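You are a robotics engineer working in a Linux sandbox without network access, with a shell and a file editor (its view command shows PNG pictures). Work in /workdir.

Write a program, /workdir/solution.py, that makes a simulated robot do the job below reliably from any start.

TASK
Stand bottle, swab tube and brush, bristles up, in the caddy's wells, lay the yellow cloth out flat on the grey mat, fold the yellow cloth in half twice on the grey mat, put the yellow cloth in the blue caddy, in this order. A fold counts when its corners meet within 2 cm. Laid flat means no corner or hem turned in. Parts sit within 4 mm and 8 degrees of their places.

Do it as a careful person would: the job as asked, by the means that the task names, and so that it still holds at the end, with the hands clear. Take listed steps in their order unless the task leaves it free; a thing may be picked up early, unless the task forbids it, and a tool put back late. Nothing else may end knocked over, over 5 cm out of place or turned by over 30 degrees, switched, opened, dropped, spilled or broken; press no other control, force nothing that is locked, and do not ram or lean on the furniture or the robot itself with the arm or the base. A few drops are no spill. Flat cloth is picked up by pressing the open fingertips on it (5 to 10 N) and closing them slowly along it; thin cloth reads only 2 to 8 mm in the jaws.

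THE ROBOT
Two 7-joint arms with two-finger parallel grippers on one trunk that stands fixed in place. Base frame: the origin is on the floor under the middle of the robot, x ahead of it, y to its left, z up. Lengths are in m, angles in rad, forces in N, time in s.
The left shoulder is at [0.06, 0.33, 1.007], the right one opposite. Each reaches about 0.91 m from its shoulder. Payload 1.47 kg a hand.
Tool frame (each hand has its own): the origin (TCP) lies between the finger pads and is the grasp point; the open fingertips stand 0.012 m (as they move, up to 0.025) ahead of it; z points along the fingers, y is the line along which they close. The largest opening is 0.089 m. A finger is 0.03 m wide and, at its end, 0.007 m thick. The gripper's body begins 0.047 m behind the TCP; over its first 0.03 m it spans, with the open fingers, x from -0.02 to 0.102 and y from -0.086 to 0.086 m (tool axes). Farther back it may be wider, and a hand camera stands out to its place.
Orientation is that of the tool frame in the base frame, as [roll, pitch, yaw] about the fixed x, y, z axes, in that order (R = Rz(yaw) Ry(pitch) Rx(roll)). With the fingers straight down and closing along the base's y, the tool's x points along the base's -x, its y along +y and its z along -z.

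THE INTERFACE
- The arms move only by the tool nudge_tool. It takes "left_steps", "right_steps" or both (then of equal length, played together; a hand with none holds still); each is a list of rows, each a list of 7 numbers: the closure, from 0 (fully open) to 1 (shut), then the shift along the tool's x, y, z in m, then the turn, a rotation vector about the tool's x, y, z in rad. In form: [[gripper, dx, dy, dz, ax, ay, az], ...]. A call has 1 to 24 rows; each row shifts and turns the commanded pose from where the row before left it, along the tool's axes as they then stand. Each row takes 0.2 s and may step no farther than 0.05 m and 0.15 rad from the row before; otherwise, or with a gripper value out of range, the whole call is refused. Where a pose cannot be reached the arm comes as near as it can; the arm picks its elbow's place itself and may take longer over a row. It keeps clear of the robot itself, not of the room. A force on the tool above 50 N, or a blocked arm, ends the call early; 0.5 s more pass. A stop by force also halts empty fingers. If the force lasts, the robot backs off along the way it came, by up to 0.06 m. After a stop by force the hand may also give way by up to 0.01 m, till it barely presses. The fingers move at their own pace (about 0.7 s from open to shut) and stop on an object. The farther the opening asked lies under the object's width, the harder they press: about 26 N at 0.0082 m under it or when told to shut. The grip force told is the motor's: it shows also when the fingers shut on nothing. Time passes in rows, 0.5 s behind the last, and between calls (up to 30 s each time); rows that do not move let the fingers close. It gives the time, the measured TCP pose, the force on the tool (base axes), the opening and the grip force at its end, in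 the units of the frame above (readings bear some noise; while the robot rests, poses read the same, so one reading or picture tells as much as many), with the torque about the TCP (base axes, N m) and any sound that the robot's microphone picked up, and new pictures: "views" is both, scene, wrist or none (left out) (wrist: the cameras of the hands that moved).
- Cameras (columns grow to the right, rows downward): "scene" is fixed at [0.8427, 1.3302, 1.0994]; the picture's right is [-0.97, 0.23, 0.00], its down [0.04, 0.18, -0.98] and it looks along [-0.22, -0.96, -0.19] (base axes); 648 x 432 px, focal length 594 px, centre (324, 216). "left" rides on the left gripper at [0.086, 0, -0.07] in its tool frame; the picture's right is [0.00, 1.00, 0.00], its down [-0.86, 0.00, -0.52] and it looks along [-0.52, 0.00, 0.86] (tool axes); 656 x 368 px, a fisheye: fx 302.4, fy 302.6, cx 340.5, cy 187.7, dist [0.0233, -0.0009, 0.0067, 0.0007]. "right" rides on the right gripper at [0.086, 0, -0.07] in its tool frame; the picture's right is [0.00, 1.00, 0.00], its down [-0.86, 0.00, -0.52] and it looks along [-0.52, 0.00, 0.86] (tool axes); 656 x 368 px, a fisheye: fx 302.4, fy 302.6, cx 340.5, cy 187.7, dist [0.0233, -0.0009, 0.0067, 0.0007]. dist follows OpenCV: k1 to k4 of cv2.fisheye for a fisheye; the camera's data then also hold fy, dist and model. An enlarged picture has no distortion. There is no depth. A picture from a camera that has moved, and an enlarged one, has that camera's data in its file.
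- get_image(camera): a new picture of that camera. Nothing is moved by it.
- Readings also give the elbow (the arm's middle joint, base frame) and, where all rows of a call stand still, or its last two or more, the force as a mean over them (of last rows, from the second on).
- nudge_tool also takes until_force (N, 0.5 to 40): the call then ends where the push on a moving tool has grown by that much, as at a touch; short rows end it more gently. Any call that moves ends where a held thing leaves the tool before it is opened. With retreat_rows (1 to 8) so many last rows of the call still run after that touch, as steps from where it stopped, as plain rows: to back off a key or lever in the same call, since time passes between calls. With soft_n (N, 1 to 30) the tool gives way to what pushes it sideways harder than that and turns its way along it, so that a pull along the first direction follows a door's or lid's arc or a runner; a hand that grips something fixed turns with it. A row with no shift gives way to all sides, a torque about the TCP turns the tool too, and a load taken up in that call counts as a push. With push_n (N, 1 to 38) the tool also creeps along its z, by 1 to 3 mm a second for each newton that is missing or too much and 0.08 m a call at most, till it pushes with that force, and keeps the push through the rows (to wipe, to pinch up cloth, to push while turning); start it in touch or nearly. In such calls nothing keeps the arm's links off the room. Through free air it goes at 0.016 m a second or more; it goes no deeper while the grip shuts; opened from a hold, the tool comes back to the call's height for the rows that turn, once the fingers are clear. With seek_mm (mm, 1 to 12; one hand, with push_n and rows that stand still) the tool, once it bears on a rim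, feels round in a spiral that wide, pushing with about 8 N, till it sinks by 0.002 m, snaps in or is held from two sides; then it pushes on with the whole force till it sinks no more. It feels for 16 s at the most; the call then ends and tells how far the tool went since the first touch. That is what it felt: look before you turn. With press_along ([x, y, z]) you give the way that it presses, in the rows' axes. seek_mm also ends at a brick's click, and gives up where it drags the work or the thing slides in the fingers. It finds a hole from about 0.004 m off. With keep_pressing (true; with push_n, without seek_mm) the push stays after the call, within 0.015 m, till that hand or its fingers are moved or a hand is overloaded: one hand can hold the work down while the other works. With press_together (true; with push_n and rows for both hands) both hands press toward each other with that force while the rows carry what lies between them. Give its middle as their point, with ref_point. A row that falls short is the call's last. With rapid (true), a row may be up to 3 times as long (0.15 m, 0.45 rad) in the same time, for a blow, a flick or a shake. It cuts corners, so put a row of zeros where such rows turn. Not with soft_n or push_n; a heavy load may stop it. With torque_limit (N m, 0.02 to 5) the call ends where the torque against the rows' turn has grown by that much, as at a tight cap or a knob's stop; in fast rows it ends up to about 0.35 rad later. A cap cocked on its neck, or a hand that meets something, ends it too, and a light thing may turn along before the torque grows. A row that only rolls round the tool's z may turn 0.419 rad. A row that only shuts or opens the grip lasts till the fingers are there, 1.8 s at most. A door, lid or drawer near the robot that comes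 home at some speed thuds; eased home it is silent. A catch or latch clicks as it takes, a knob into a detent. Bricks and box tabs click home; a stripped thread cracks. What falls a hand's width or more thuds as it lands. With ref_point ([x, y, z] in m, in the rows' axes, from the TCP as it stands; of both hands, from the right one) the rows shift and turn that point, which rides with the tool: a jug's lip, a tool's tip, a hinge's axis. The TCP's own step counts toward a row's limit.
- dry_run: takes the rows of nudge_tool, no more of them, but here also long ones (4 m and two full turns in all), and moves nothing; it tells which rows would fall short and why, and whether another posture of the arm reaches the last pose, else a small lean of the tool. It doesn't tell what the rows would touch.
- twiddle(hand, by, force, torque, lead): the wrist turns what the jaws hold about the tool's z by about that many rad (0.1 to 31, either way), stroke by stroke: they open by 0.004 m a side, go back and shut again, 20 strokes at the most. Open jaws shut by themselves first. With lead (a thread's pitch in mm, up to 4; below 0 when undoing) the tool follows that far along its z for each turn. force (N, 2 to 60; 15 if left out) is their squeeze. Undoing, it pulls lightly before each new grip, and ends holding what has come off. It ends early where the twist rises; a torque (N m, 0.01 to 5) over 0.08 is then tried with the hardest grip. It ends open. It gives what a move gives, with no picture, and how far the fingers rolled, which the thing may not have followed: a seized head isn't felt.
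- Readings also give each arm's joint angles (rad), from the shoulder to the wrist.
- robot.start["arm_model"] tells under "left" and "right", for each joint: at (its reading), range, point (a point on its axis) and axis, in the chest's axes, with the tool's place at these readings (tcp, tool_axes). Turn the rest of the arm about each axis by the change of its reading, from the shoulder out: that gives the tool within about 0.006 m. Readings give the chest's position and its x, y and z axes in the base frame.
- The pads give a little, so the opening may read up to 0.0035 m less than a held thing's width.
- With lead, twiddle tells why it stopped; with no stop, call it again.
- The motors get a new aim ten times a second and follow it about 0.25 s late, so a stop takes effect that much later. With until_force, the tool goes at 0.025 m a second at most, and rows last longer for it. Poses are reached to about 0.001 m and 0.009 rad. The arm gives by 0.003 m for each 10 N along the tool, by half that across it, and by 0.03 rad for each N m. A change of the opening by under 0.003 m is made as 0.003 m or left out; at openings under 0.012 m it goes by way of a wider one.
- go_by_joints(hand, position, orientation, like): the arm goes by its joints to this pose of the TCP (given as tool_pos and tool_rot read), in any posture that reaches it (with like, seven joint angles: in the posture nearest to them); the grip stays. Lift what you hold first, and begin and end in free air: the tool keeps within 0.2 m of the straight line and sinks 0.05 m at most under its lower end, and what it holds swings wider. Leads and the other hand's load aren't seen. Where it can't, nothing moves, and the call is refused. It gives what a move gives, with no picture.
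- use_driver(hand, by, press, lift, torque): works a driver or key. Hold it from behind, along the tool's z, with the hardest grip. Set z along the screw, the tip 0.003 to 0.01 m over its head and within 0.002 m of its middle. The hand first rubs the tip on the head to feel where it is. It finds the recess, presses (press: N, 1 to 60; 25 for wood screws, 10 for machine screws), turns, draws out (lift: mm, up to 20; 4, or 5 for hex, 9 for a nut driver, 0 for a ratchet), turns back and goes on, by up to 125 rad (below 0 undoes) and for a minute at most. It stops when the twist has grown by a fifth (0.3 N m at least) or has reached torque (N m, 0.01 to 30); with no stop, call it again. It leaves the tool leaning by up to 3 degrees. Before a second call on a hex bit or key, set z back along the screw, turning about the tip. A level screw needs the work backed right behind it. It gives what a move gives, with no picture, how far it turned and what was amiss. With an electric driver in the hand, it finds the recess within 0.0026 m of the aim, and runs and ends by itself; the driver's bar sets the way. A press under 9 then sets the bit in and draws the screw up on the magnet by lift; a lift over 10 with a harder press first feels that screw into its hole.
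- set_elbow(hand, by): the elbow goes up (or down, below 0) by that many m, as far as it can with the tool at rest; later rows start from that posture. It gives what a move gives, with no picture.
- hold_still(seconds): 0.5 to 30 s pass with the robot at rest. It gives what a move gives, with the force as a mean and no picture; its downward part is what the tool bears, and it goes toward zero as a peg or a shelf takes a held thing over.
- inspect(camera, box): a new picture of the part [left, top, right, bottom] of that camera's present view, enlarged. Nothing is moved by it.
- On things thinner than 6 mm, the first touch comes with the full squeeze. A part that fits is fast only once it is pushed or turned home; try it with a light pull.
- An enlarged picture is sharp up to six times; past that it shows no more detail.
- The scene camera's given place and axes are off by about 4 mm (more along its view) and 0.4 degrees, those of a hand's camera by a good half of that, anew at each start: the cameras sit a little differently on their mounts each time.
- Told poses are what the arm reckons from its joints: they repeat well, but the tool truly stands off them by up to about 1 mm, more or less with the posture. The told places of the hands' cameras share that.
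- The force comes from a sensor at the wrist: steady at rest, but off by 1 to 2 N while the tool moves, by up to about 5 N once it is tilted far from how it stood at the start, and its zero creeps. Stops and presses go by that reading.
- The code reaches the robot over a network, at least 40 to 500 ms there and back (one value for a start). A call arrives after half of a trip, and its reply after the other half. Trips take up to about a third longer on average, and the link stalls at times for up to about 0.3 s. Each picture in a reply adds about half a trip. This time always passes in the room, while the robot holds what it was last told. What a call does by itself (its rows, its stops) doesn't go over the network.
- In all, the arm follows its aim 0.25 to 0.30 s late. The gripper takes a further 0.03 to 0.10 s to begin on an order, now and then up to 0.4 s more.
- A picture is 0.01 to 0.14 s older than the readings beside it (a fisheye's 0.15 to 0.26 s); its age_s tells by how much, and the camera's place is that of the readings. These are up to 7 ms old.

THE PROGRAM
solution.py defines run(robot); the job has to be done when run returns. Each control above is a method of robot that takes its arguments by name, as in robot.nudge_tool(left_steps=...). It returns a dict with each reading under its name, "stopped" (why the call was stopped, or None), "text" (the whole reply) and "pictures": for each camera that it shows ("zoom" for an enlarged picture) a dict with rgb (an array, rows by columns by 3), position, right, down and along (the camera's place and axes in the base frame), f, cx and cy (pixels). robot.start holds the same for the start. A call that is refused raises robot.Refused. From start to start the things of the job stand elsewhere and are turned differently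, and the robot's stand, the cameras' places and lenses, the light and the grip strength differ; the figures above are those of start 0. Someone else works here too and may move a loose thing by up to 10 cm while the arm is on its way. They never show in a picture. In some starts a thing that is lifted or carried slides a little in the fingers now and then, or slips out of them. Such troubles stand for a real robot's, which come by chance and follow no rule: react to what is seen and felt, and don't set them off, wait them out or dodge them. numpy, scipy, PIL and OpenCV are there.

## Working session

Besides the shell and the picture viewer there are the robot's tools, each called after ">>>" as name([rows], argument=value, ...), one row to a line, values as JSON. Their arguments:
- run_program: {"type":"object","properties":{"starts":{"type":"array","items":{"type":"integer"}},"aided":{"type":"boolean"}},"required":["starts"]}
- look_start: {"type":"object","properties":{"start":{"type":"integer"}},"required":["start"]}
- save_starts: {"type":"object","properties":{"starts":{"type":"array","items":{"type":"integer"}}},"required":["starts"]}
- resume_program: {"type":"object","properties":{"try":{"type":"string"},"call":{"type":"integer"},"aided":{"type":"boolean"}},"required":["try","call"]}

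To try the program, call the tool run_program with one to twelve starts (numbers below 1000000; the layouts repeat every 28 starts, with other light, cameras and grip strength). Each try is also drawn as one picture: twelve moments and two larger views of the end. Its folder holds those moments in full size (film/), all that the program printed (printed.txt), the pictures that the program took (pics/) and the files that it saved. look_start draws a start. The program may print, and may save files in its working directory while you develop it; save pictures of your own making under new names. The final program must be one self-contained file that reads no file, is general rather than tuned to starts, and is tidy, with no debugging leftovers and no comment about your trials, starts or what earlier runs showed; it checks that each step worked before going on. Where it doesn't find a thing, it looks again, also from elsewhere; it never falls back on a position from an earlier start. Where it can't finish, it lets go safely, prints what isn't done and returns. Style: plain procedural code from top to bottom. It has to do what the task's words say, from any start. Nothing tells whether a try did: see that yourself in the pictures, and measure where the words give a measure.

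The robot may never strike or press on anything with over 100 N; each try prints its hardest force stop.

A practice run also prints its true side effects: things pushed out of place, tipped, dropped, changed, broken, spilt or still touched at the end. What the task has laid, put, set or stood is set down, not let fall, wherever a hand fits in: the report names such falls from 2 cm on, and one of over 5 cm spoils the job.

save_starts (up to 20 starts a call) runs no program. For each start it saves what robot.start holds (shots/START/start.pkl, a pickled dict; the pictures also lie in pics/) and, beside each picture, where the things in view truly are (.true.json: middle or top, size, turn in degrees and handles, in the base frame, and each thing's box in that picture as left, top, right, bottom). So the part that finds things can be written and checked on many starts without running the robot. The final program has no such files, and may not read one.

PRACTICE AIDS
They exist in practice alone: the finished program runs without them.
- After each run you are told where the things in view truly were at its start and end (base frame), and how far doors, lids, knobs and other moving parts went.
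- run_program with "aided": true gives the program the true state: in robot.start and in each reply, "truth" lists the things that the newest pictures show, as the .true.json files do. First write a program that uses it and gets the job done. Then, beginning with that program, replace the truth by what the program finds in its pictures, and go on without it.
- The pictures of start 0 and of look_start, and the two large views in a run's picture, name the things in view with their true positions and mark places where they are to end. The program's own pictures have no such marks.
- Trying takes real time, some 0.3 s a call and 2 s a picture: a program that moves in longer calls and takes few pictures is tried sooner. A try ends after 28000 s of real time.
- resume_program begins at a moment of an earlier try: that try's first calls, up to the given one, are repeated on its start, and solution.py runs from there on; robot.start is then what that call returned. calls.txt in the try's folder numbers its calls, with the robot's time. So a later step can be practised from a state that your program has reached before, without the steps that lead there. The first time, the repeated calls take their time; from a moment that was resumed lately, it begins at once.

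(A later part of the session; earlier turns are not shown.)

```bash
cd /workdir && cat src/cloth_move.py
```

```text
# ---------------------------------------------------------------- taking hold of the cloth

OFF = 0.005  # how far beyond the cloth's edge the outer finger comes down
DEPTH = 0.033  # how far inside that edge the inner finger does


def holds_cloth(hand):
    return GRIP[hand] == 1 and width(hand) > 0.0009


def fingertips(hand):
    p, R = pose(hand)
    return p + tip_ahead(width(hand)) * R[:, 2]


def heading_of(hand):
    return outward(hand, pose(hand)[0]) + twist(hand, *pose(hand))


def touch_pose(hand, xy, heading, opening):
    """The least leaning tool pose that has the fingertips on the bench about xy and the hand clear, or None."""
    for tilt in np.arange(0, 0.8, 0.05) * np.sign(np.cos(heading - outward(hand, xy))):
        R = lean(heading, tilt)
        touch = tip_ahead(opening) * R[:, 2] - np.clip(0.08 * tilt, -0.012, 0.012) * R[:, 0]
        p = vec(xy - touch[:2], WORLD["table"] + 0.002 + tip_drop(R, opening))
        if spare_reach(hand, p + 0.05 * UP, R) > 0.008:
            free = abs(twist(hand, p, R)) < 2.7 and xy[0] > WORLD["edge"] + 0.02 and clearance(p, R, opening, obstacles(None)) > 0.004
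            return (p, R) if free else None
    return None


def pinch_pose(hand, edge, side, depth=DEPTH):
    """The pose for pinching an edge or corner along its inward line, the camera on the given side of that line."""
    return touch_pose(hand, edge["at"] + (depth - OFF) / 2 * edge["inward"], bearing(edge["inward"]) + side * np.pi / 2, depth + OFF)


def glide(by, to, rows, **options):
    """Shift hands, hand -> vector, while their closure goes to a value."""
    steps = {h: [[g, *(by[h] @ pose(h)[1] / rows), 0, 0, 0] for g in np.linspace(GRIP[h], to, rows + 1)[1:]] for h in by}
    GRIP.update(dict.fromkeys(by, to))
    return play(steps, **options)


def touch_down(hand, p, R):
    """Come down from just above a pose till the fingertips bear on the bench."""
    move({hand: [(vec(p[:2], pose(hand)[0][2]), R), (p + 0.02 * UP, R)]}, step=0.015)
    go(hand, p - 0.008 * UP, R, step=0.005, until_force=3)


def lift(hands):
    move({h: [(within_reach(h, pose(h)[0] + 0.06 * UP, pose(h)[1]), pose(h)[1])] for h in hands}, step=0.015)


def hover(hand, p, R):
    """Go over a pose with open fingers and look at the cloth from there."""
    if not holds_cloth(other(hand)):
        make_room(hand, p)
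    GRIP[hand] = 0.0
    low = norm(pose(hand)[0] - p) < 0.08
    travel(hand, p + 0.05 * UP, R, over=0.05 if low else 0.17, rest=2)
    return see_cloth(picture(hand), p, 0.12, 0.0006)


def pinch(hand, edge, side, depths, least=0.0, roll=0.0):
    """Pinch up the cloth at an edge or corner, deeper at each try; returns the depth that held, or None."""
    for depth in depths:
        grip = pinch_pose(hand, edge, side, depth)
        view = grip and hover(hand, *grip)
        if view is None:
            return None
        if "doubt" in edge:
            tip = tip_near(tips(view), edge, 0.02)
            seen = view["line"][np.argmin(np.linalg.norm(view["line"] - edge["at"], axis=1))] if tip is None else tip["at"]
        else:
            line = edge["at"] + np.outer(np.arange(-0.03, 0.03, 0.0005), edge["inward"])
            inside = sample(view, view["mask"], line) > 0.5
            seen = edge["at"] if inside.all() else line[np.argmax(inside)]
        print('   hover', hand, edge["at"], seen - edge["at"], round(np.arccos(min(1,-grip[1][2, 2])), 2))  # DEV
        edge, moved = dict(edge, at=seen), norm(seen - edge["at"])
        grip = pinch_pose(hand, edge, side, depth)
        if grip is None or moved > 0.02:
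            return None
        p, R = grip
        rolled = rotv(roll * np.cross(vec(edge["inward"], 0), UP)) @ R
        GRIP[hand] = closure(depth + OFF)
        touch_down(hand, p + tip_ahead(0) * (R - rolled)[:, 2], rolled)
        press = {"push_n": 7, "press_along": (-UP @ rolled).tolist()}
        jaws(hand, GRIP[hand], rows=2, **press)
        # The inner finger stays where it is, so the rest of the cloth is not drawn along.
        glide({hand: vec(edge["inward"], 0) * (depth + OFF) / 2}, 1.0, int((depth + OFF) / 0.0045), **press)
        shift(hand, 0.008 * UP, rest=1)
        print('   pinched', hand, depth, width(hand))  # DEV
        if holds_cloth(hand) and width(hand) > least:
            return depth
        release([hand])
    return None


def release(hands, aside=0.018):
    """Open the hands, each gliding outward so that its inner finger does not push the cloth, and lift them."""
    ways = {h: unit(pose(h)[1][:2, 1]) for h in hands}
    glide({h: vec(aside * way * np.sign(way @ (pose(h)[0][:2] - on_mat(0, 0))), 0) for h, way in ways.items()}, closure(0.036), 4)
    lift(hands)


def tip_pose(xy, height, R):
    """The tool pose that has the lowest corner of the shut fingertips so high over the mat at xy."""
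    return vec(xy - tip_ahead(0) * R[:2, 2], WORLD["table"] + 0.002 + height + tip_drop(R, 0)), R


def hold_pose(hand, xy, height, heading, tilt=0.0):
    """Likewise, for a tool that leans toward heading by tilt, and away from the shoulder as much as the arm needs."""
    axis = vec(toward(outward(hand, xy) - np.pi / 2), 0)
    for angle in np.arange(0, 1.3, 0.03):
        p, R = tip_pose(xy, height, rotv(angle * axis) @ lean(heading, tilt))
        if spare_reach(hand, p, R) > 0.02:
            break
    return within_reach(hand, p, R), R


def draw(steps, step=0.022, rest=0):
    """Move hands that hold the cloth through steps, each hand -> pose; False if one lost it or did not arrive."""
    hands = list(steps[0])
    move({h: [s[h] for s in steps] for h in hands}, step=step, turn=0.12, rest=rest)
    if not all(holds_cloth(h) and norm(pose(h)[0] - steps[-1][h][0]) < 0.015 for h in hands): show('DRAW FAILED'); print('   ', [(NOW[h + "_joint angles"], steps[-1][h][0]) for h in hands], NOW['text'][:400])  # DEV
    return all(holds_cloth(h) and norm(pose(h)[0] - steps[-1][h][0]) < 0.015 for h in hands)


def put_down():
    """Let go of whatever the hands still hold, after lowering it on to the mat if it hangs."""
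    shut, hands = [h for h in HANDS if GRIP[h] == 1], [h for h in HANDS if holds_cloth(h)]
    if any(fingertips(h)[2] > WORLD["table"] + 0.045 for h in hands):
        if len(hands) == 1:
            shut, GRIP[other(hands[0])] = hands, 0.0
            park(other(hands[0]))
        height = min(fingertips(h)[2] for h in hands) - WORLD["table"]
        spots = ((0.09 * (len(hands) - 1), max(height, 0.12), 0.5), (0.09, 0.015, 0))
        draw([{h: hold_pose(h, on_mat(-0.04, SIGN[h] * y), z, share * heading_of(h)) for h in hands} for y, z, share in spots])
        WORLD["cloth"] = on_mat(0, 0)
    if shut:
        release(shut)


# ---------------------------------------------------------------- laying the cloth out

def trail():
    """Hang the cloth from the left hand and draw it out over the mat, so that its hems run straight from the hand."""
    start, way, first = fingertips("left")[:2], toward(1.35), on_mat(-0.06, -0.175)
    spots = [(start + 0.3 * (on_mat(0, 0) - start), 0.28), (on_mat(-0.06, 0), 0.44), (first, 0.44)]
    spots += [(first + run * way, height) for run, height in ((0.02, 0.385), (0.14, 0.24), (0.27, 0.11), (0.41, 0.02), (0.395, 0.01))]
    heading = bearing(way) - np.pi / 2
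    headings = [(heading_of("left") + heading) / 2] + [heading] * 7
    WORLD["cloth"] = on_mat(0, 0)
    return draw([{"left": hold_pose("left", xy, height, turn)} for (xy, height), turn in zip(spots, headings)], 0.025)


def lay_out(away):
    """Hang the cloth taut from both hands and lay it on the mat, the held hem ending on the near side or, with away, the far side."""
    ahead, turn = 1 if away else -1, WORLD["mat"][2]
    middle, across = (fingertips("left") + fingertips("right"))[:2] / 2, (fingertips("left") - fingertips("right"))[:2]
    span, askew = norm(across) - 0.002, wrap(bearing(across) - turn - np.pi / 2)
    headings = {h: turn - ahead * SIGN[h] * np.pi / 4 for h in HANDS}
    twists = {h: heading_of(h) - headings[h] for h in HANDS}

    def both(xy, height, apart, share=0.0):
        half = apart / 2 * toward(turn + np.pi / 2 + share * askew)
        poses = {h: hold_pose(h, xy + SIGN[h] * half, height, headings[h] + share * twists[h]) for h in HANDS}
        return poses if min(spare_reach(h, *poses[h]) for h in HANDS) > 0.018 else both(xy - vec(0.004, 0), height, apart, share)

    def pull():
        return (NOW["right_ft_force"][1] - NOW["left_ft_force"][1]) / 2

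    WORLD["cloth"], hang = on_mat(0, 0), on_mat(-0.04, -0.01)
    rise = [both(middle + t * (hang - middle), 0.04 + 0.31 * t, span - 0.012 * np.sqrt(t), 1 - t) for t in np.linspace(0.1, 1, 6)]
    if not draw(rise, rest=3):
        return
    slack, span = pull(), span - 0.012
    while pull() - slack < 1.2 and span < SIDE - 0.044:
        span += 0.006
        if not draw([both(hang, 0.35, span)], rest=3):
            return
    print(f'   span {span:.3f} pull {pull() - slack:.2f}')  # DEV
    span -= 0.004 if pull() - slack > 1.2 else 0.001
    end = ahead * (SIDE / 2 - 0.023) - 0.006
    way = ((0.29, 0.32, 0), (0.29, 0.275, 0), (0.245, 0.23, 0), (0.16, 0.145, 0), (0.07, 0.065, 0), (-0.004, max(0.02, VAR['h']), 0), (0, VAR['h'], 0.002))
    draw([both(on_mat(end - ahead * back, -0.004), height, span - loose) for back, height, loose in way], 0.02)


def easy_side(hand, edge, side):
    """The side for the camera at which a hand can pinch there, the given one if possible; or None."""
    return next((s for s in (side, -side) if pinch_pose(hand, edge, s)), None)


def spread_by_two(view):
    """Lay the cloth anew by two neighbouring corners that lie flat; False if there is no such pair."""
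    pairs = []
    for a in view["tips"]:
        for b in view["tips"]:
            across = a["at"] - b["at"]
            turns = [cross(unit(across), t["inward"]) for t in (a, b)]
            if (max(a["doubt"], b["doubt"]) < 4 and 0.2 < norm(across) < SIDE + 0.014 and unit(across)[1] > 0.55 and turns[0] * turns[1] > 0
                    and pinch_pose("left", a, 1) and pinch_pose("right", b, -1)):
                pairs.append((a["doubt"] + b["doubt"] - 30 * norm(across) + (turns[0] > 0), a, b, turns[0] > 0))
    if pairs:
        _, a, b, away = min(pairs, key=lambda pair: pair[0])
        print('  pair', a["at"], b["at"], round(a["doubt"], 1), round(b["doubt"], 1), away)  # DEV
        if pinch("right", b, -1, (DEPTH, 0.04, 0.052)) and pinch("left", a, 1, (DEPTH, 0.04, 0.052)):
            lay_out(away)
    return bool(pairs)


def spread_by_one(view):
    """Trail the cloth by its likeliest corner, then lay it out by that and the next one; False if no corner can be taken."""
    found = [t for t in view["tips"] if easy_side("left", t, 1)]
    if not found:
        return False
    first = min(found, key=lambda t: t["doubt"] + 25 * max(norm(t["at"] - SHOULDER["left"][:2]), 0.62))
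    print('  first', first["at"], round(first["doubt"], 1))  # DEV
    park("right")
    if not pinch("left", first, easy_side("left", first, 1), (DEPTH + 0.003, 0.045, 0.055)):
        return True
    for _ in range(3):
        if not trail():
            break
        GRIP["right"] = 0.0
        travel("right", *view_pose("right", on_mat(-0.1, -0.06), 0.42, 0.1), rest=2)
        view, held = see_cloth(picture("right"), on_mat(0, 0), 0.3), fingertips("left")[:2]
        snap('k')  # DEV
        found = [t for t in (tips(view) if view else []) if 0.19 < norm(t["at"] - held) < 0.29 and easy_side("right", t, -1)]
        print('  kite', [(t["at"], round(norm(t["at"] - held), 3), round(float(t["doubt"]), 1)) for t in found])  # DEV
        if found:
            second = min(found, key=lambda t: t["doubt"] - 20 * norm(t["at"] - held))
            if pinch("right", second, easy_side("right", second, -1), (DEPTH + 0.003, 0.045, 0.055)):
                lay_out(cross(held - second["at"], second["inward"]) > 0)
                break
        park("right")
    return True


def shake_out(view):
    """Lift the cloth by its top layer and put it down on the mat, so that it falls open in a new way."""
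    depth = ndimage.distance_transform_edt(view["mask"])
    spots = places(view, depth > 0.6 * depth.max())[::40]
    for hand in HANDS:
        for xy in sorted(spots, key=lambda xy: norm(xy - spots.mean(0))):
            inward = toward(outward(hand, xy) - np.pi / 2)
            edge = {"at": xy - 0.02 * inward, "inward": inward}
            if pinch_pose(hand, edge, 1, 0.05):
                park(other(hand))
                if pinch(hand, edge, 1, (0.05, 0.06)) and draw([{hand: hold_pose(hand, fingertips(hand)[:2], 0.3, heading_of(hand))}]) and hand == "left":
                    trail()
                return
    raise Trouble("the yellow cloth is out of reach")


def smooth(square, corners):
    """Press on the tips at both ends of a hem and slide them to the corners of a square on the mat; False if they are too far off."""
    if None in corners:
        return False
    mat = WORLD["mat"]
    turn = np.clip(square[2] - mat[2], -0.05, 0.05)
    room = (MAT - SIDE * (np.cos(turn) + abs(np.sin(turn)))) / 2 - 0.012
    middle = np.clip((square[:2] - mat[:2]) @ toward(mat[2] + vec(0, np.pi / 2)), -room, room)
    goals = corners_of(vec(on_mat(*middle), mat[2] + turn))
    moves = [goal["at"] - tip["at"] for tip, goal in zip(corners, goals)]
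    print('  strokes', [np.round(m * 1000) for m in moves])  # DEV
    hem = min(({"right": 0, "left": 3}, {"right": 1, "left": 2}), key=lambda hem: sum(moves[k] @ goals[k]["inward"] - norm(moves[k]) / 2 for k in hem.values()))
    grips = {}
    for hand, k in hem.items():
        ends = [c[k]["at"] + 0.002 * goals[k]["inward"] for c in (corners, goals)]
        far = max(ends, key=lambda xy: norm(xy - SHOULDER[hand][:2]))
        grip = touch_pose(hand, far, bearing(goals[k]["inward"]) + SIGN[hand] * np.pi / 2, 0.003)
        if grip is None or norm(moves[k]) > 0.06:
            return False
        grips[hand] = (grip[0] + vec(ends[0] - far, 0), grip[1])
    for hand, (p, R) in grips.items():
        GRIP[hand] = closure(0.003)
        travel(hand, p + 0.03 * UP, R)
        touch_down(hand, p, R)
    move({h: [(pose(h)[0] + vec(moves[k], 0), pose(h)[1])] for h, k in hem.items()}, step=0.005, push_n=4)
    lift(HANDS)
    return True


# ---------------------------------------------------------------- folding the cloth and putting it away

def fold_lengthwise(square):
    """Pinch up the cloth's middle line with both hands, let the halves hang together and lay them down; False if it was lost."""
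    opening, turn, ahead = 0.04, square[2], toward(WORLD["mat"][2])
    hems = {h: square[:2] + SIGN[h] * SIDE / 2 * toward(turn + np.pi / 2) for h in ("right", "left")}
    grips = {h: touch_pose(h, hems[h] + 0.02 * unit(square[:2] - hems[h]), turn - SIGN[h] * np.pi / 2, opening) for h in hems}
    for hand, grip in grips.items():
        view = grip and hover(hand, *grip)
        if view is None or np.linalg.norm(view["line"] - hems[hand], axis=1).min() > 0.012:
            return False
    for hand, (p, R) in grips.items():
        GRIP[hand] = closure(opening)
        touch_down(hand, p, R)
    jaws(HANDS, closure(opening), rows=2, push_n=7)
    jaws(HANDS, 1.0, rows=9, push_n=7)
    show('ridge')  # DEV
    middle = (fingertips("left") + fingertips("right"))[:2] / 2
    half, drop = norm(fingertips("left") - fingertips("right")) / 2 - 0.001, (SIDE - opening) / 2

    def both(xy, height, turn=WORLD["mat"][2], roll=0.0):
        spots = {h: xy + SIGN[h] * half * toward(turn + np.pi / 2) for h in HANDS}
        rolled = rotv(roll * np.cross(vec(ahead, 0), UP))
        return {h: tip_pose(xy, height, rolled @ hold_pose(h, xy, height, turn - SIGN[h] * np.pi / 2)[1]) for h, xy in spots.items()}

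    end = on_mat(-0.135 + opening / 2, 0)
    way = ((drop + 0.01, drop + 0.025, 0), (drop + 0.01, drop, 0), (0.09, 0.085, 0.1), (0.04, 0.04, 0.2), (0, 0.012, 0.3))
    if not (draw([both(middle, 0.012, turn)]) and draw([both(middle, 0.08, turn), both(middle, drop + 0.025)])
            and draw([both(end + back * ahead, height, roll=roll) for back, height, roll in way])):
        return False
    release(HANDS, 0.012)
    WORLD["cloth"] = end + 0.06 * ahead
    return True


def sight_corner(hand, corner, within):
    """A corner that lies on the mat, as a hand that holds another part of the cloth sees it now; else as it was."""
    view = see_cloth(picture(hand), corner["at"], 0.11, 0.0007)
    tip = view and tip_near([t for t in tips(view) if t["doubt"] < 7], corner, within)
    snap('s'); print('   sight', hand, corner["at"], tip and (tip["at"], round(float(tip["doubt"]), 1)))  # DEV
    return dict(corner, at=tip["at"]) if tip else corner


def pat(hand, xy, way):
    """Press a curled edge flat at xy, coming down on it aslant along way."""
    grip = touch_pose(hand, xy, bearing(way) + np.pi / 2, 0.003)
    if grip is not None:
        p, R = grip
        GRIP[hand] = closure(0.003)
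        travel(hand, p + vec(-0.03 * way, 0.04), R, over=0.06)
        move({hand: [(p + vec(-0.01 * way, 0.022), R), (p + 0.012 * UP, R)]}, step=0.01)
        go(hand, p - 0.004 * UP, R, step=0.004, until_force=3)
        lift([hand])


def fold_across(view):
    """Fold the left end of the once folded cloth on to its right end; False if the cloth was lost on the way."""
    middle, ahead, left, size = folded_box(view)
    ends = [{"at": middle + size[0] / 2 * ahead + side * size[1] / 2 * left, "inward": unit(-ahead - side * left)} for side in (1, -1)]
    first, last = (tip_near(view["tips"], end, 0.02) or end for end in ends)
    park("right")
    depth = pinch("left", {"at": first["at"] - VAR['d'] * ahead, "inward": -left}, 1, (DEPTH, DEPTH, 0.04), least=0.0038)
    if depth is None:
        return False
    start = fingertips("left")[:2]
    for angles in (np.linspace(0.2, 2.2, 8), np.linspace(2.45, np.pi - VAR['end'], 3)):
        goal = last["at"] - VAR['d'] * ahead + (depth + 0.01) * left
        arc = [(start + goal + (start - goal) * np.cos(t) * (1 - 0.08 * np.sin(t))) / 2 for t in angles]
        if not draw([{"left": hold_pose("left", xy, 0.013 + 0.105 * np.sin(t), bearing(ahead))} for xy, t in zip(arc, angles)], 0.02, rest=2):
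            return False
        if angles[-1] < 3:
            last = sight_corner("left", last, 0.03)
    release(["left"])
    hand_view('folded', 'left'); cl('folded')  # DEV
    pat("left", last["at"] - 0.018 * ahead + 0.012 * left, -left)
    hand_view('patted', 'left'); cl('patted')  # DEV
    WORLD["cloth"] = middle - SIDE / 4 * left
    return True


def lies_in_tray(view):
    middle, ahead = tray()
    return np.abs((view["line"] - middle) @ toward(bearing(ahead) + vec(0, np.pi / 2))).max() < 0.104


def stow(view):
    """Take the folded cloth by the middle of its open side and draw it over the caddy's wall into the tray."""
    middle, ahead, left, size = folded_box(view)
    edge = {"at": middle - size[1] / 2 * left, "inward": left}
    find_wells_again()
    park("left")
    if not pinch("right", edge, -1, (0.046, 0.05, 0.055), roll=0.15):
        return
    goal, ahead = tray()
    start, left = fingertips("right")[:2], ahead[::-1] * [-1, 1]
    way = [(start, 0.04), (start, 0.08)] if (start - goal) @ left > 0.1 else []
    way += [(goal - 0.005 * ahead + y * left, height) for y, height in ((0.15, 0.09), (0.08, 0.09), (0.02, 0.07), (-0.025, 0.035), (-0.04, 0.015))
            if y < max((start - goal) @ left, -0.03)]
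    WORLD["cloth"] = goal + 0.05 * left
    if draw([{"right": hold_pose("right", xy, height, bearing(ahead), 0.1)} for xy, height in way], 0.02):
        release(["right"], 0.008)


def put_cloth_away():
    """Look at the cloth and take the next step that its state calls for, till it lies folded in the tray."""
    WORLD.update(cloth=WORLD["heap"][:, :2].mean(0) if len(WORLD["heap"]) else on_mat(0, 0), heap=np.zeros((0, 4)))
    folds, strokes, stale = 0, 0, 0
    for _ in range(45):
        view = find_cloth()
        snap('o'); print(f'LOOK folds {folds} area {view["area"] / SIDE ** 2:.3f} t={NOW["time"]:.0f}')  # DEV
        square = fit_square(view)
        corners = [tip_near(view["tips"], corner, 0.07) for corner in corners_of(square)]
        if folds == 2 and lies_folded(view, 2):
            if lies_in_tray(view):
                return
            stow(view)
        elif folds == 1 and lies_folded(view, 1) and margin_on_mat(view["line"]) > 0:
            folds += fold_across(view)
        elif lies_flat(view, corners):
            folds, strokes, stale = int(fold_lengthwise(square)), 0, 0
        elif view["area"] > 0.8 * SIDE ** 2 and strokes < 3 and smooth(square, corners):
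            strokes += 1
        else:
            stuck = folds > 0 or stale >= 4 and view["area"] < 0.7 * SIDE ** 2
            if stuck or not (spread_by_two(view) or spread_by_one(view)):
                shake_out(view)
            folds, strokes, stale = 0, 0, 0 if stuck else stale + 1
        put_down()
    raise Trouble("the yellow cloth did not come to lie folded in the caddy")
```

```bash
cd /workdir && cat src/cloth_see.py src/cdev.py src/dev.py src/c11.py src/c10.py
```

```text
# ---------------------------------------------------------------- seeing the cloth

SIDE = 0.298
PITCH = 0.002  # the spacing of the points of an outline


def see_cloth(cam, centre, half, res=0.001, rise=0.003):
    """The cloth in a top view: its mask, and its outline as evenly spaced points that run anticlockwise; or None."""
    view = top_view(cam, WORLD["table"] + rise, centre, half, res)
    red, green, blue = cv2.split(view["rgb"])
    yellow = (np.minimum(red, green) - blue) / np.maximum(np.maximum(red, green), 0.05)
    x = view["origin"][0] + res * np.arange(len(red))[:, None]
    mask = view["seen"] & (yellow > np.where(x < WORLD["edge"], 0.5, 0.34)) & (red > 0.08) & (green < 1.1 * red)
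    mask |= ~opened(view, ~mask, 0.014) & view["seen"] & (yellow > 0.12)  # the sheen on a crest is pale
    found = [m for m in patches(view, opened(view, mask, 0.003), 0.0006) if np.percentile(yellow[m], 70) > 0.5]
    if not found:
        return None
    mask = ndimage.binary_fill_holes(found[0])
    line = max(cv2.findContours(mask.astype(np.uint8), cv2.RETR_EXTERNAL, cv2.CHAIN_APPROX_NONE)[0], key=len)[:, 0, ::-1]
    line = view["origin"] + res * ndimage.gaussian_filter1d(line.astype(float), 1.2, axis=0, mode="wrap")
    if cross(line, np.roll(line, -1, 0)).sum() < 0:
        line = line[::-1]
    run = np.cumsum(np.linalg.norm(line - np.roll(line, 1, 0), axis=1))
    line = np.column_stack([np.interp(np.arange(0, run[-1], PITCH), run, line[:, i], period=run[-1]) for i in range(2)])
    free = sample(view, ndimage.binary_erosion(view["seen"], iterations=3), line) > 0.9
    view.update(mask=mask, line=line, free=free, area=mask.sum() * res ** 2, middle=places(view, mask).mean(0))
    return view


def fit_line(points):
    """Middle and direction (from the first point on) of the line through points, and their scatter about it."""
    middle = points.mean(0)
    _, size, axes = np.linalg.svd(points - middle, full_matrices=False)
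    return middle, axes[0] * np.sign(axes[0] @ (points[-1] - points[0])), size[1] / np.sqrt(len(points))


def meet(a, u, b, v):
    return a + u * cross(b - a, v) / cross(u, v)


def tips(view):
    """The outline's jutting points; doubt is low where one looks like a true corner that lies flat."""
    line, count = view["line"], len(view["line"])
    back, on = np.roll(line, 9, 0) - line, np.roll(line, -9, 0) - line
    angle = np.arctan2(cross(on, back), (on * back).sum(1)) % (2 * np.pi)
    shade = cv2.GaussianBlur(np.log(view["rgb"][..., 0] + 0.03), (0, 0), 0.0015 / view["res"])
    found = []
    for i in np.flatnonzero((angle == ndimage.minimum_filter1d(angle, 19, mode="wrap")) & (angle < 2.55)):
        arms = [(i + side * np.arange(3, 22)) % count for side in (-1, 1)]
        if not view["free"][np.hstack([arm[:12] for arm in arms])].all():
            continue
        (a, u, rough_a), (b, v, rough_b) = (fit_line(line[arm[view["free"][arm]]]) for arm in arms)
        spread, inward = np.arctan2(cross(v, u), u @ v) % (2 * np.pi), unit(u + v)
        if spread > 2.7:
            continue
        blunt = norm(meet(a, u, b, v) - line[i]) if spread > 0.3 else 0.02
        patch = line[i] + np.array([r * toward(bearing(inward) + t * spread) for r in np.linspace(0.012, 0.045, 8) for t in np.linspace(-0.33, 0.33, 7)])
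        parts = [abs(spread - np.pi / 2) / 0.2, max(blunt - 0.002, 0) / 0.003, (rough_a + rough_b) / 0.0012, sample(view, shade, patch).std() / 0.04]
        found.append({"at": meet(a, u, b, v) if blunt < 0.004 else line[i], "inward": inward, "doubt": sum(parts), "index": i,
                      "parts": np.array(parts),  # DEV
                      })
    return found


def find_cloth():
    """The whole cloth from high above, looking where it was last and then all over the bench."""
    xy = WORLD["cloth"]
    views = [(hand, *v) for pair in zip(*map(survey_poses, HANDS)) for hand, v in zip(HANDS, pair)]
    for wide in [None, None, *views]:
        view = see_cloth(look(*wide), *BENCH, 0.003) if wide else {"middle": xy}
        for _ in range(3):
            if view is None:
                break
            xy = view["middle"]
            view = see_cloth(look("left" if xy[1] > on_mat(0, 0.12)[1] else "right", xy - vec(0.115, 0), 0.45, 0.0), xy, 0.34)
            if view is not None and (view["free"].all() or norm(view["middle"] - xy) < 0.02):
                WORLD["cloth"] = view["middle"]
                view["tips"] = tips(view)
                return view
    raise Trouble("the yellow cloth was not found")


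def fit_square(view):
    """Middle and turn of the cloth-sized square on whose sides most of the outline lies."""
    line, offsets, best = view["line"] - view["middle"], np.arange(-0.06, 0.06, 0.0015), (-np.inf, None)
    for turn in WORLD["mat"][2] + np.arange(-np.pi / 4, np.pi / 4, 0.012):
        axes = toward(turn + vec(0, np.pi / 2)).T
        beyond = np.abs((line @ axes.T)[..., None] - offsets) - SIDE / 2
        score = (np.exp(-(beyond / 0.004) ** 2) - (beyond > 0.008)).sum(0)
        if score.max(1).sum() > best[0]:
            best = (score.max(1).sum(), vec(view["middle"] + offsets[score.argmax(1)] @ axes, turn))
    return best[1]


def corners_of(square):
    """The near right, far right, far left and near left corner of a cloth-sized square."""
    ways = toward(square[2] + np.pi / 4 * vec(-3, -1, 1, 3)).T
    return [{"at": square[:2] + SIDE / np.sqrt(2) * way, "inward": -way} for way in ways]


def tip_near(found, corner, within):
    """The tip that best passes for a corner which is expected about there, or None."""
    near = [t for t in found if norm(t["at"] - corner["at"]) < within and t["inward"] @ corner["inward"] > 0.6]
    return min(near, key=lambda t: norm(t["at"] - corner["at"]) + 0.003 * t["doubt"], default=None)


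def margin_on_mat(points):
    axes = toward(WORLD["mat"][2] + vec(0, np.pi / 2))
    return MAT / 2 - np.abs((points - on_mat(0, 0)) @ axes).max()


def lies_flat(view, corners):
    """Whether the cloth is on the mat with four flat corners and four straight hems of full length."""
    if None in corners:
        return False
    at = np.array([t["at"] for t in corners])
    sides = np.linalg.norm(at - np.roll(at, 1, 0), axis=1)
    dent = np.min([gap_to_segment(view["line"], at[k - 1], at[k]) for k in range(4)], 0).max()
    skew = abs(norm(at[0] - at[2]) - norm(at[1] - at[3]))
    print('   flat?', sides, f'dent {dent:.4f} skew {skew:.4f} margin {margin_on_mat(at):.4f}', [round(float(t["doubt"]), 1) for t in corners])  # DEV
    return (np.abs(sides - SIDE).max() < 0.01 and dent < 0.007 and skew < 0.016 and margin_on_mat(view["line"]) > 0.004
            and max(t["doubt"] for t in corners) < 4.5 and view["area"] > 0.955 * SIDE ** 2)


def folded_box(view):
    """The folded cloth as its middle, the directions ahead and to the left along its sides, and its size along these."""
    middle, way, length, breadth = box_of(view["line"])
    if abs(way[1]) < abs(way[0]):
        way, length, breadth = way[::-1] * [-1, 1], breadth, length
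    left = way * np.sign(way[1])
    return middle, vec(left[1], -left[0]), left, vec(breadth, length)


def lies_folded(view, folds):
    """Whether the outline is that of the cloth folded in half so many times, no layer standing out."""
    size = folded_box(view)[3]
    over = size - vec(SIDE / 2, SIDE / folds)
    print('   folded?', folds, over, round(view["area"] / size.prod(), 3))  # DEV
    return -0.02 < over.min() and over.max() < 0.02 and view["area"] > 0.85 * size.prod()
LAST={'n':0}
_picture=picture
def picture(hand):
    LAST['cam']=_picture(hand); return LAST['cam']

def cl(tag):
    t=truth('cloth')
    if t:
        c=np.array(t['own_corners'])
        d={f'{i}{j}':int(round(1000*norm(c[i]-c[j]))) for i in range(4) for j in range(i+1,4)}
        print('  @'+tag,'open',t.get('lies_open'),'top',t.get('top_z'),str(np.round(c*1000-[0,0,740]).astype(int).tolist()).replace(' ',''),{k:v for k,v in d.items() if v<70} or '')
    return t

def snap(tag):
    LAST['n']+=1; tag=f"{LAST['n']:02d}{tag}"
    t = cl(tag)
    _pk.dump((LAST['cam'], t, {h: pose(h) for h in HANDS}), open(f'snap_{tag}.pkl', 'wb'))

def side_view(tag, p, half=0.09):
    cam=RIG.setdefault('scene', None) or call('get_image',camera='scene')['pictures']['scene']; RIG['scene']=cam
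    d=vec(p)-cam['position']; z=d@cam['along']; u=cam['cx']+cam['f']*(d@cam['right'])/z; v=cam['cy']+cam['f']*(d@cam['down'])/z; h=half*cam['f']/z
    im=call('inspect',camera='scene',box=[int(u-h),int(v-h*0.66),int(u+h),int(v+h*0.66)])['pictures']['zoom']['rgb']
    RIG['n']=RIG.get('n',0)+1
    im=cv2.resize(np.ascontiguousarray(im[...,::-1]),(480,320)); cv2.putText(im,tag,(3,14),0,0.5,(255,0,255),1)
    cv2.imwrite(f"sv_{RIG['n']:02d}.png",im); cl(tag)

def cloth_only(mat_y):
    WORLD.update(edge=0.495,mat=vec(0.71,mat_y,0),done=[],things={},heap=np.array([[0.75,0.41,0,0]]),
                 wells=np.array([[0.783,-0.178,0.78],[0.783,-0.2475,0.78],[0.783,-0.308,0.78]])+[0,mat_y-0.08,0])

def hand_view(tag,hand):
    im=picture(hand)['rgb']; RIG['n']=RIG.get('n',0)+1
    im=cv2.resize(np.ascontiguousarray(im[100:340,160:520,::-1]),(480,320)); cv2.putText(im,tag+' '+hand,(3,14),0,0.5,(255,0,255),1)
    cv2.imwrite(f"sv_{RIG['n']:02d}.png",im)

VAR={}
def start_number():
    T={0:(785,421),1:(766,458),2:(773,434),3:(779,399),4:(768,396),5:(767,403),6:(791,406),7:(773,410),8:(743,467),9:(757,437),10:(758,416),11:(774,381),12:(773,393),13:(772,382),14:(798,386),15:(788,373),16:(804,421),17:(791,380),18:(791,410),19:(752,379),20:(749,373),21:(754,369),22:(779,403),23:(769,402),24:(753,368),25:(749,443),26:(723,397),27:(762,438)}
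    c=np.array(truth('cloth')['centre'][:2])*1000
    return min(T,key=lambda k:norm(c-T[k]))
import pickle as _pk, time as _tm, os as _os
np.set_printoptions(precision=4, suppress=True, linewidth=200)

_print=print
def print(*a):
    with open('log.txt','a') as f: _print(*a,file=f)


def show(tag, hand=None):
    s = f"[{NOW['time']:.1f}] {tag} stop={(NOW.get('stopped') or '')[:70]}"
    for h in ([hand] if hand else HANDS):
        s += f" | {h[0]} p={pose(h)[0]} w={width(h):.4f} gf={NOW[h+'_gripper_force']} F={NOW[h+'_ft_force']}"
    print(s)


def truth(name):
    for t in NOW.get("truth", []) or []:
        if name in t["name"]:
            return t


def cl(tag):
    t=truth('cloth')
    if t: print('   ',tag,'own',str(t.get('own_corners')).replace(' ',''),'open',t.get('lies_open'),'top',t.get('top_z'), {k:v for k,v in t.items() if k not in ('name','centre','corners','own_corners','lies_open','top_z','box')} or '')
    return t


def dev_begin(robot, **world):
    RIG.update(robot=robot, left=np.zeros(7), right=np.zeros(7))
    NOW.update(robot.start)
    WORLD.update(table=0.74, table_doubt=0.001)
    WORLD.update(world)
    for h in HANDS:
        GRIP[h] = 1.0 if NOW[h + "_gripper_force"] > 4 else float(np.clip(1 - NOW[h + "_gripper_width"] / OPEN, 0, 1))
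def state():
    view = find_cloth(); snap('o'); square = fit_square(view)
    return view, square, [tip_near(view["tips"], corner, 0.07) for corner in corners_of(square)]

def run(robot):
    dev_begin(robot, done=[], things={}, heap=np.zeros((0,4)))
    S=[0,4,5,6,9,11,13,14,17,19,26,27]; k=S.index(start_number()) if start_number() in S else 0
    VAR.update(h=(0.004,0.018,0.03)[k%3], d=(0.074,0.1)[k//3%2], end=(0.1,0.0)[k//6]); print(VAR)
    t0=_tm.time()
    get_ready(); WORLD.update(things={}, cloth=WORLD["heap"][:, :2].mean(0), heap=np.zeros((0,4))); print('ready',_tm.time()-t0, NOW['time'])
    try:
        view,square,corners=state(); spread_by_one(view); put_down()
        view,square,corners=state()
        if view['area']<0.85*SIDE**2 or None in corners:
            spread_by_two(view) or spread_by_one(view); put_down(); view,square,corners=state()
        for _ in range(2):
            if lies_flat(view,corners) or not smooth(square,corners): break
            view,square,corners=state()
        lies_flat(view,corners)
        if view['area']<0.9*SIDE**2 or not fold_lengthwise(square): raise Trouble('fold 1')
        view,square,corners=state()
        if not lies_folded(view,1) or not fold_across(view): raise Trouble('fold 2')
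        view,square,corners=state()
        if not lies_folded(view,2): raise Trouble('no packet')
        stow(view); put_down(); hand_view('stowed','right')
        view,square,corners=state(); lies_folded(view,2)
    except Trouble as e:
        _print('TROUBLE',e)
    print('real',_tm.time()-t0)
def pinch_ridge(spots, heading, opening):
    grips = {h: touch_pose(h, spots[h], heading[h], opening) for h in spots}
    for h, (p, R) in grips.items():
        GRIP[h] = closure(opening)
        travel(h, p + 0.04 * UP, R)
    for h, (p, R) in grips.items():
        press = touch_down(h, p, R, 7); show('touch',h); print(R[2,2])
    press.pop('press_along')
    jaws(list(spots), closure(opening), rows=2, **press)
    jaws(list(spots), 1.0, rows=int(opening / 0.0045), **press)
    show('pinched')

def fold_lift(spots, heading, opening, way, end, roll, tag):
    """way: direction in which the hands travel while laying; end: where the spine comes"""
    pinch_ridge(spots, heading, opening)
    start = {h: fingertips(h)[:2] for h in spots}
    mid = np.mean(list(start.values()), 0)
    side = way[::-1] * [-1, 1]
    rel = {h: side * np.sign((start[h] - mid) @ side) * max(norm(start[h] - mid) - 0.001, 0) for h in spots}
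    def at(xy, height, r=0.0):
        out = {}
        for h in spots:
            p, R = hold_pose(h, xy + rel[h], height, heading[h])
            out[h] = tip_pose(xy + rel[h], height, rotv(r * np.cross(UP, vec(way, 0))) @ R)
        return out
    L = SIDE / 2 - opening / 2
    draw([at(mid, 0.05), at(mid, 0.1), at(mid, L + 0.025)], 0.02, rest=2); show('up')
    side_view(tag + ' up', vec(mid, 0.83), 0.17)
    end = end - opening / 2 * way
    draw([at(end - (L + 0.01) * way, L + 0.025), at(end - (L + 0.01) * way, L), at(end - 0.09 * way, 0.085, roll / 3)], 0.02)
    side_view(tag + ' mid', vec(mid, 0.80), 0.17)
    draw([at(end - 0.04 * way, 0.04, roll * 0.7), at(end, 0.012, roll)], 0.02); show('down')
    side_view(tag + ' down', vec(mid, 0.80), 0.17)
    glide({h: vec(0.012 * way, 0) for h in spots}, closure(0.036), 4)
    move({h: [(within_reach(h, pose(h)[0] + 0.06 * UP, pose(h)[1]), pose(h)[1])] for h in spots}, step=0.015)
    side_view(tag + ' free', vec(mid, 0.80), 0.17)

def run(robot):
    dev_begin(robot); cloth_only(0.08); WORLD.update(heap=np.zeros((0,4)), cloth=on_mat(0,0))
    view = find_cloth(); snap('o')
    sq = fit_square(view); print(sq)
    spots = {h: sq[:2] + SIGN[h] * (SIDE / 2 - 0.02) * toward(sq[2] + np.pi / 2) for h in ('right','left')}
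    fold_lift(spots, {h: sq[2] - SIGN[h] * np.pi / 2 for h in HANDS}, 0.04, -toward(0), on_mat(-0.135, 0), 0.3, 'f1')
    view = find_cloth(); snap('o'); lies_folded(view, 1)
    middle, ahead, left, size = folded_box(view)
    park('right')
    fold_lift({'left': middle}, {'left': bearing(ahead)}, 0.05, left, middle + 0.03 * left, 0.3, 'f2')
    view = find_cloth(); snap('o'); lies_folded(view, 2)
```

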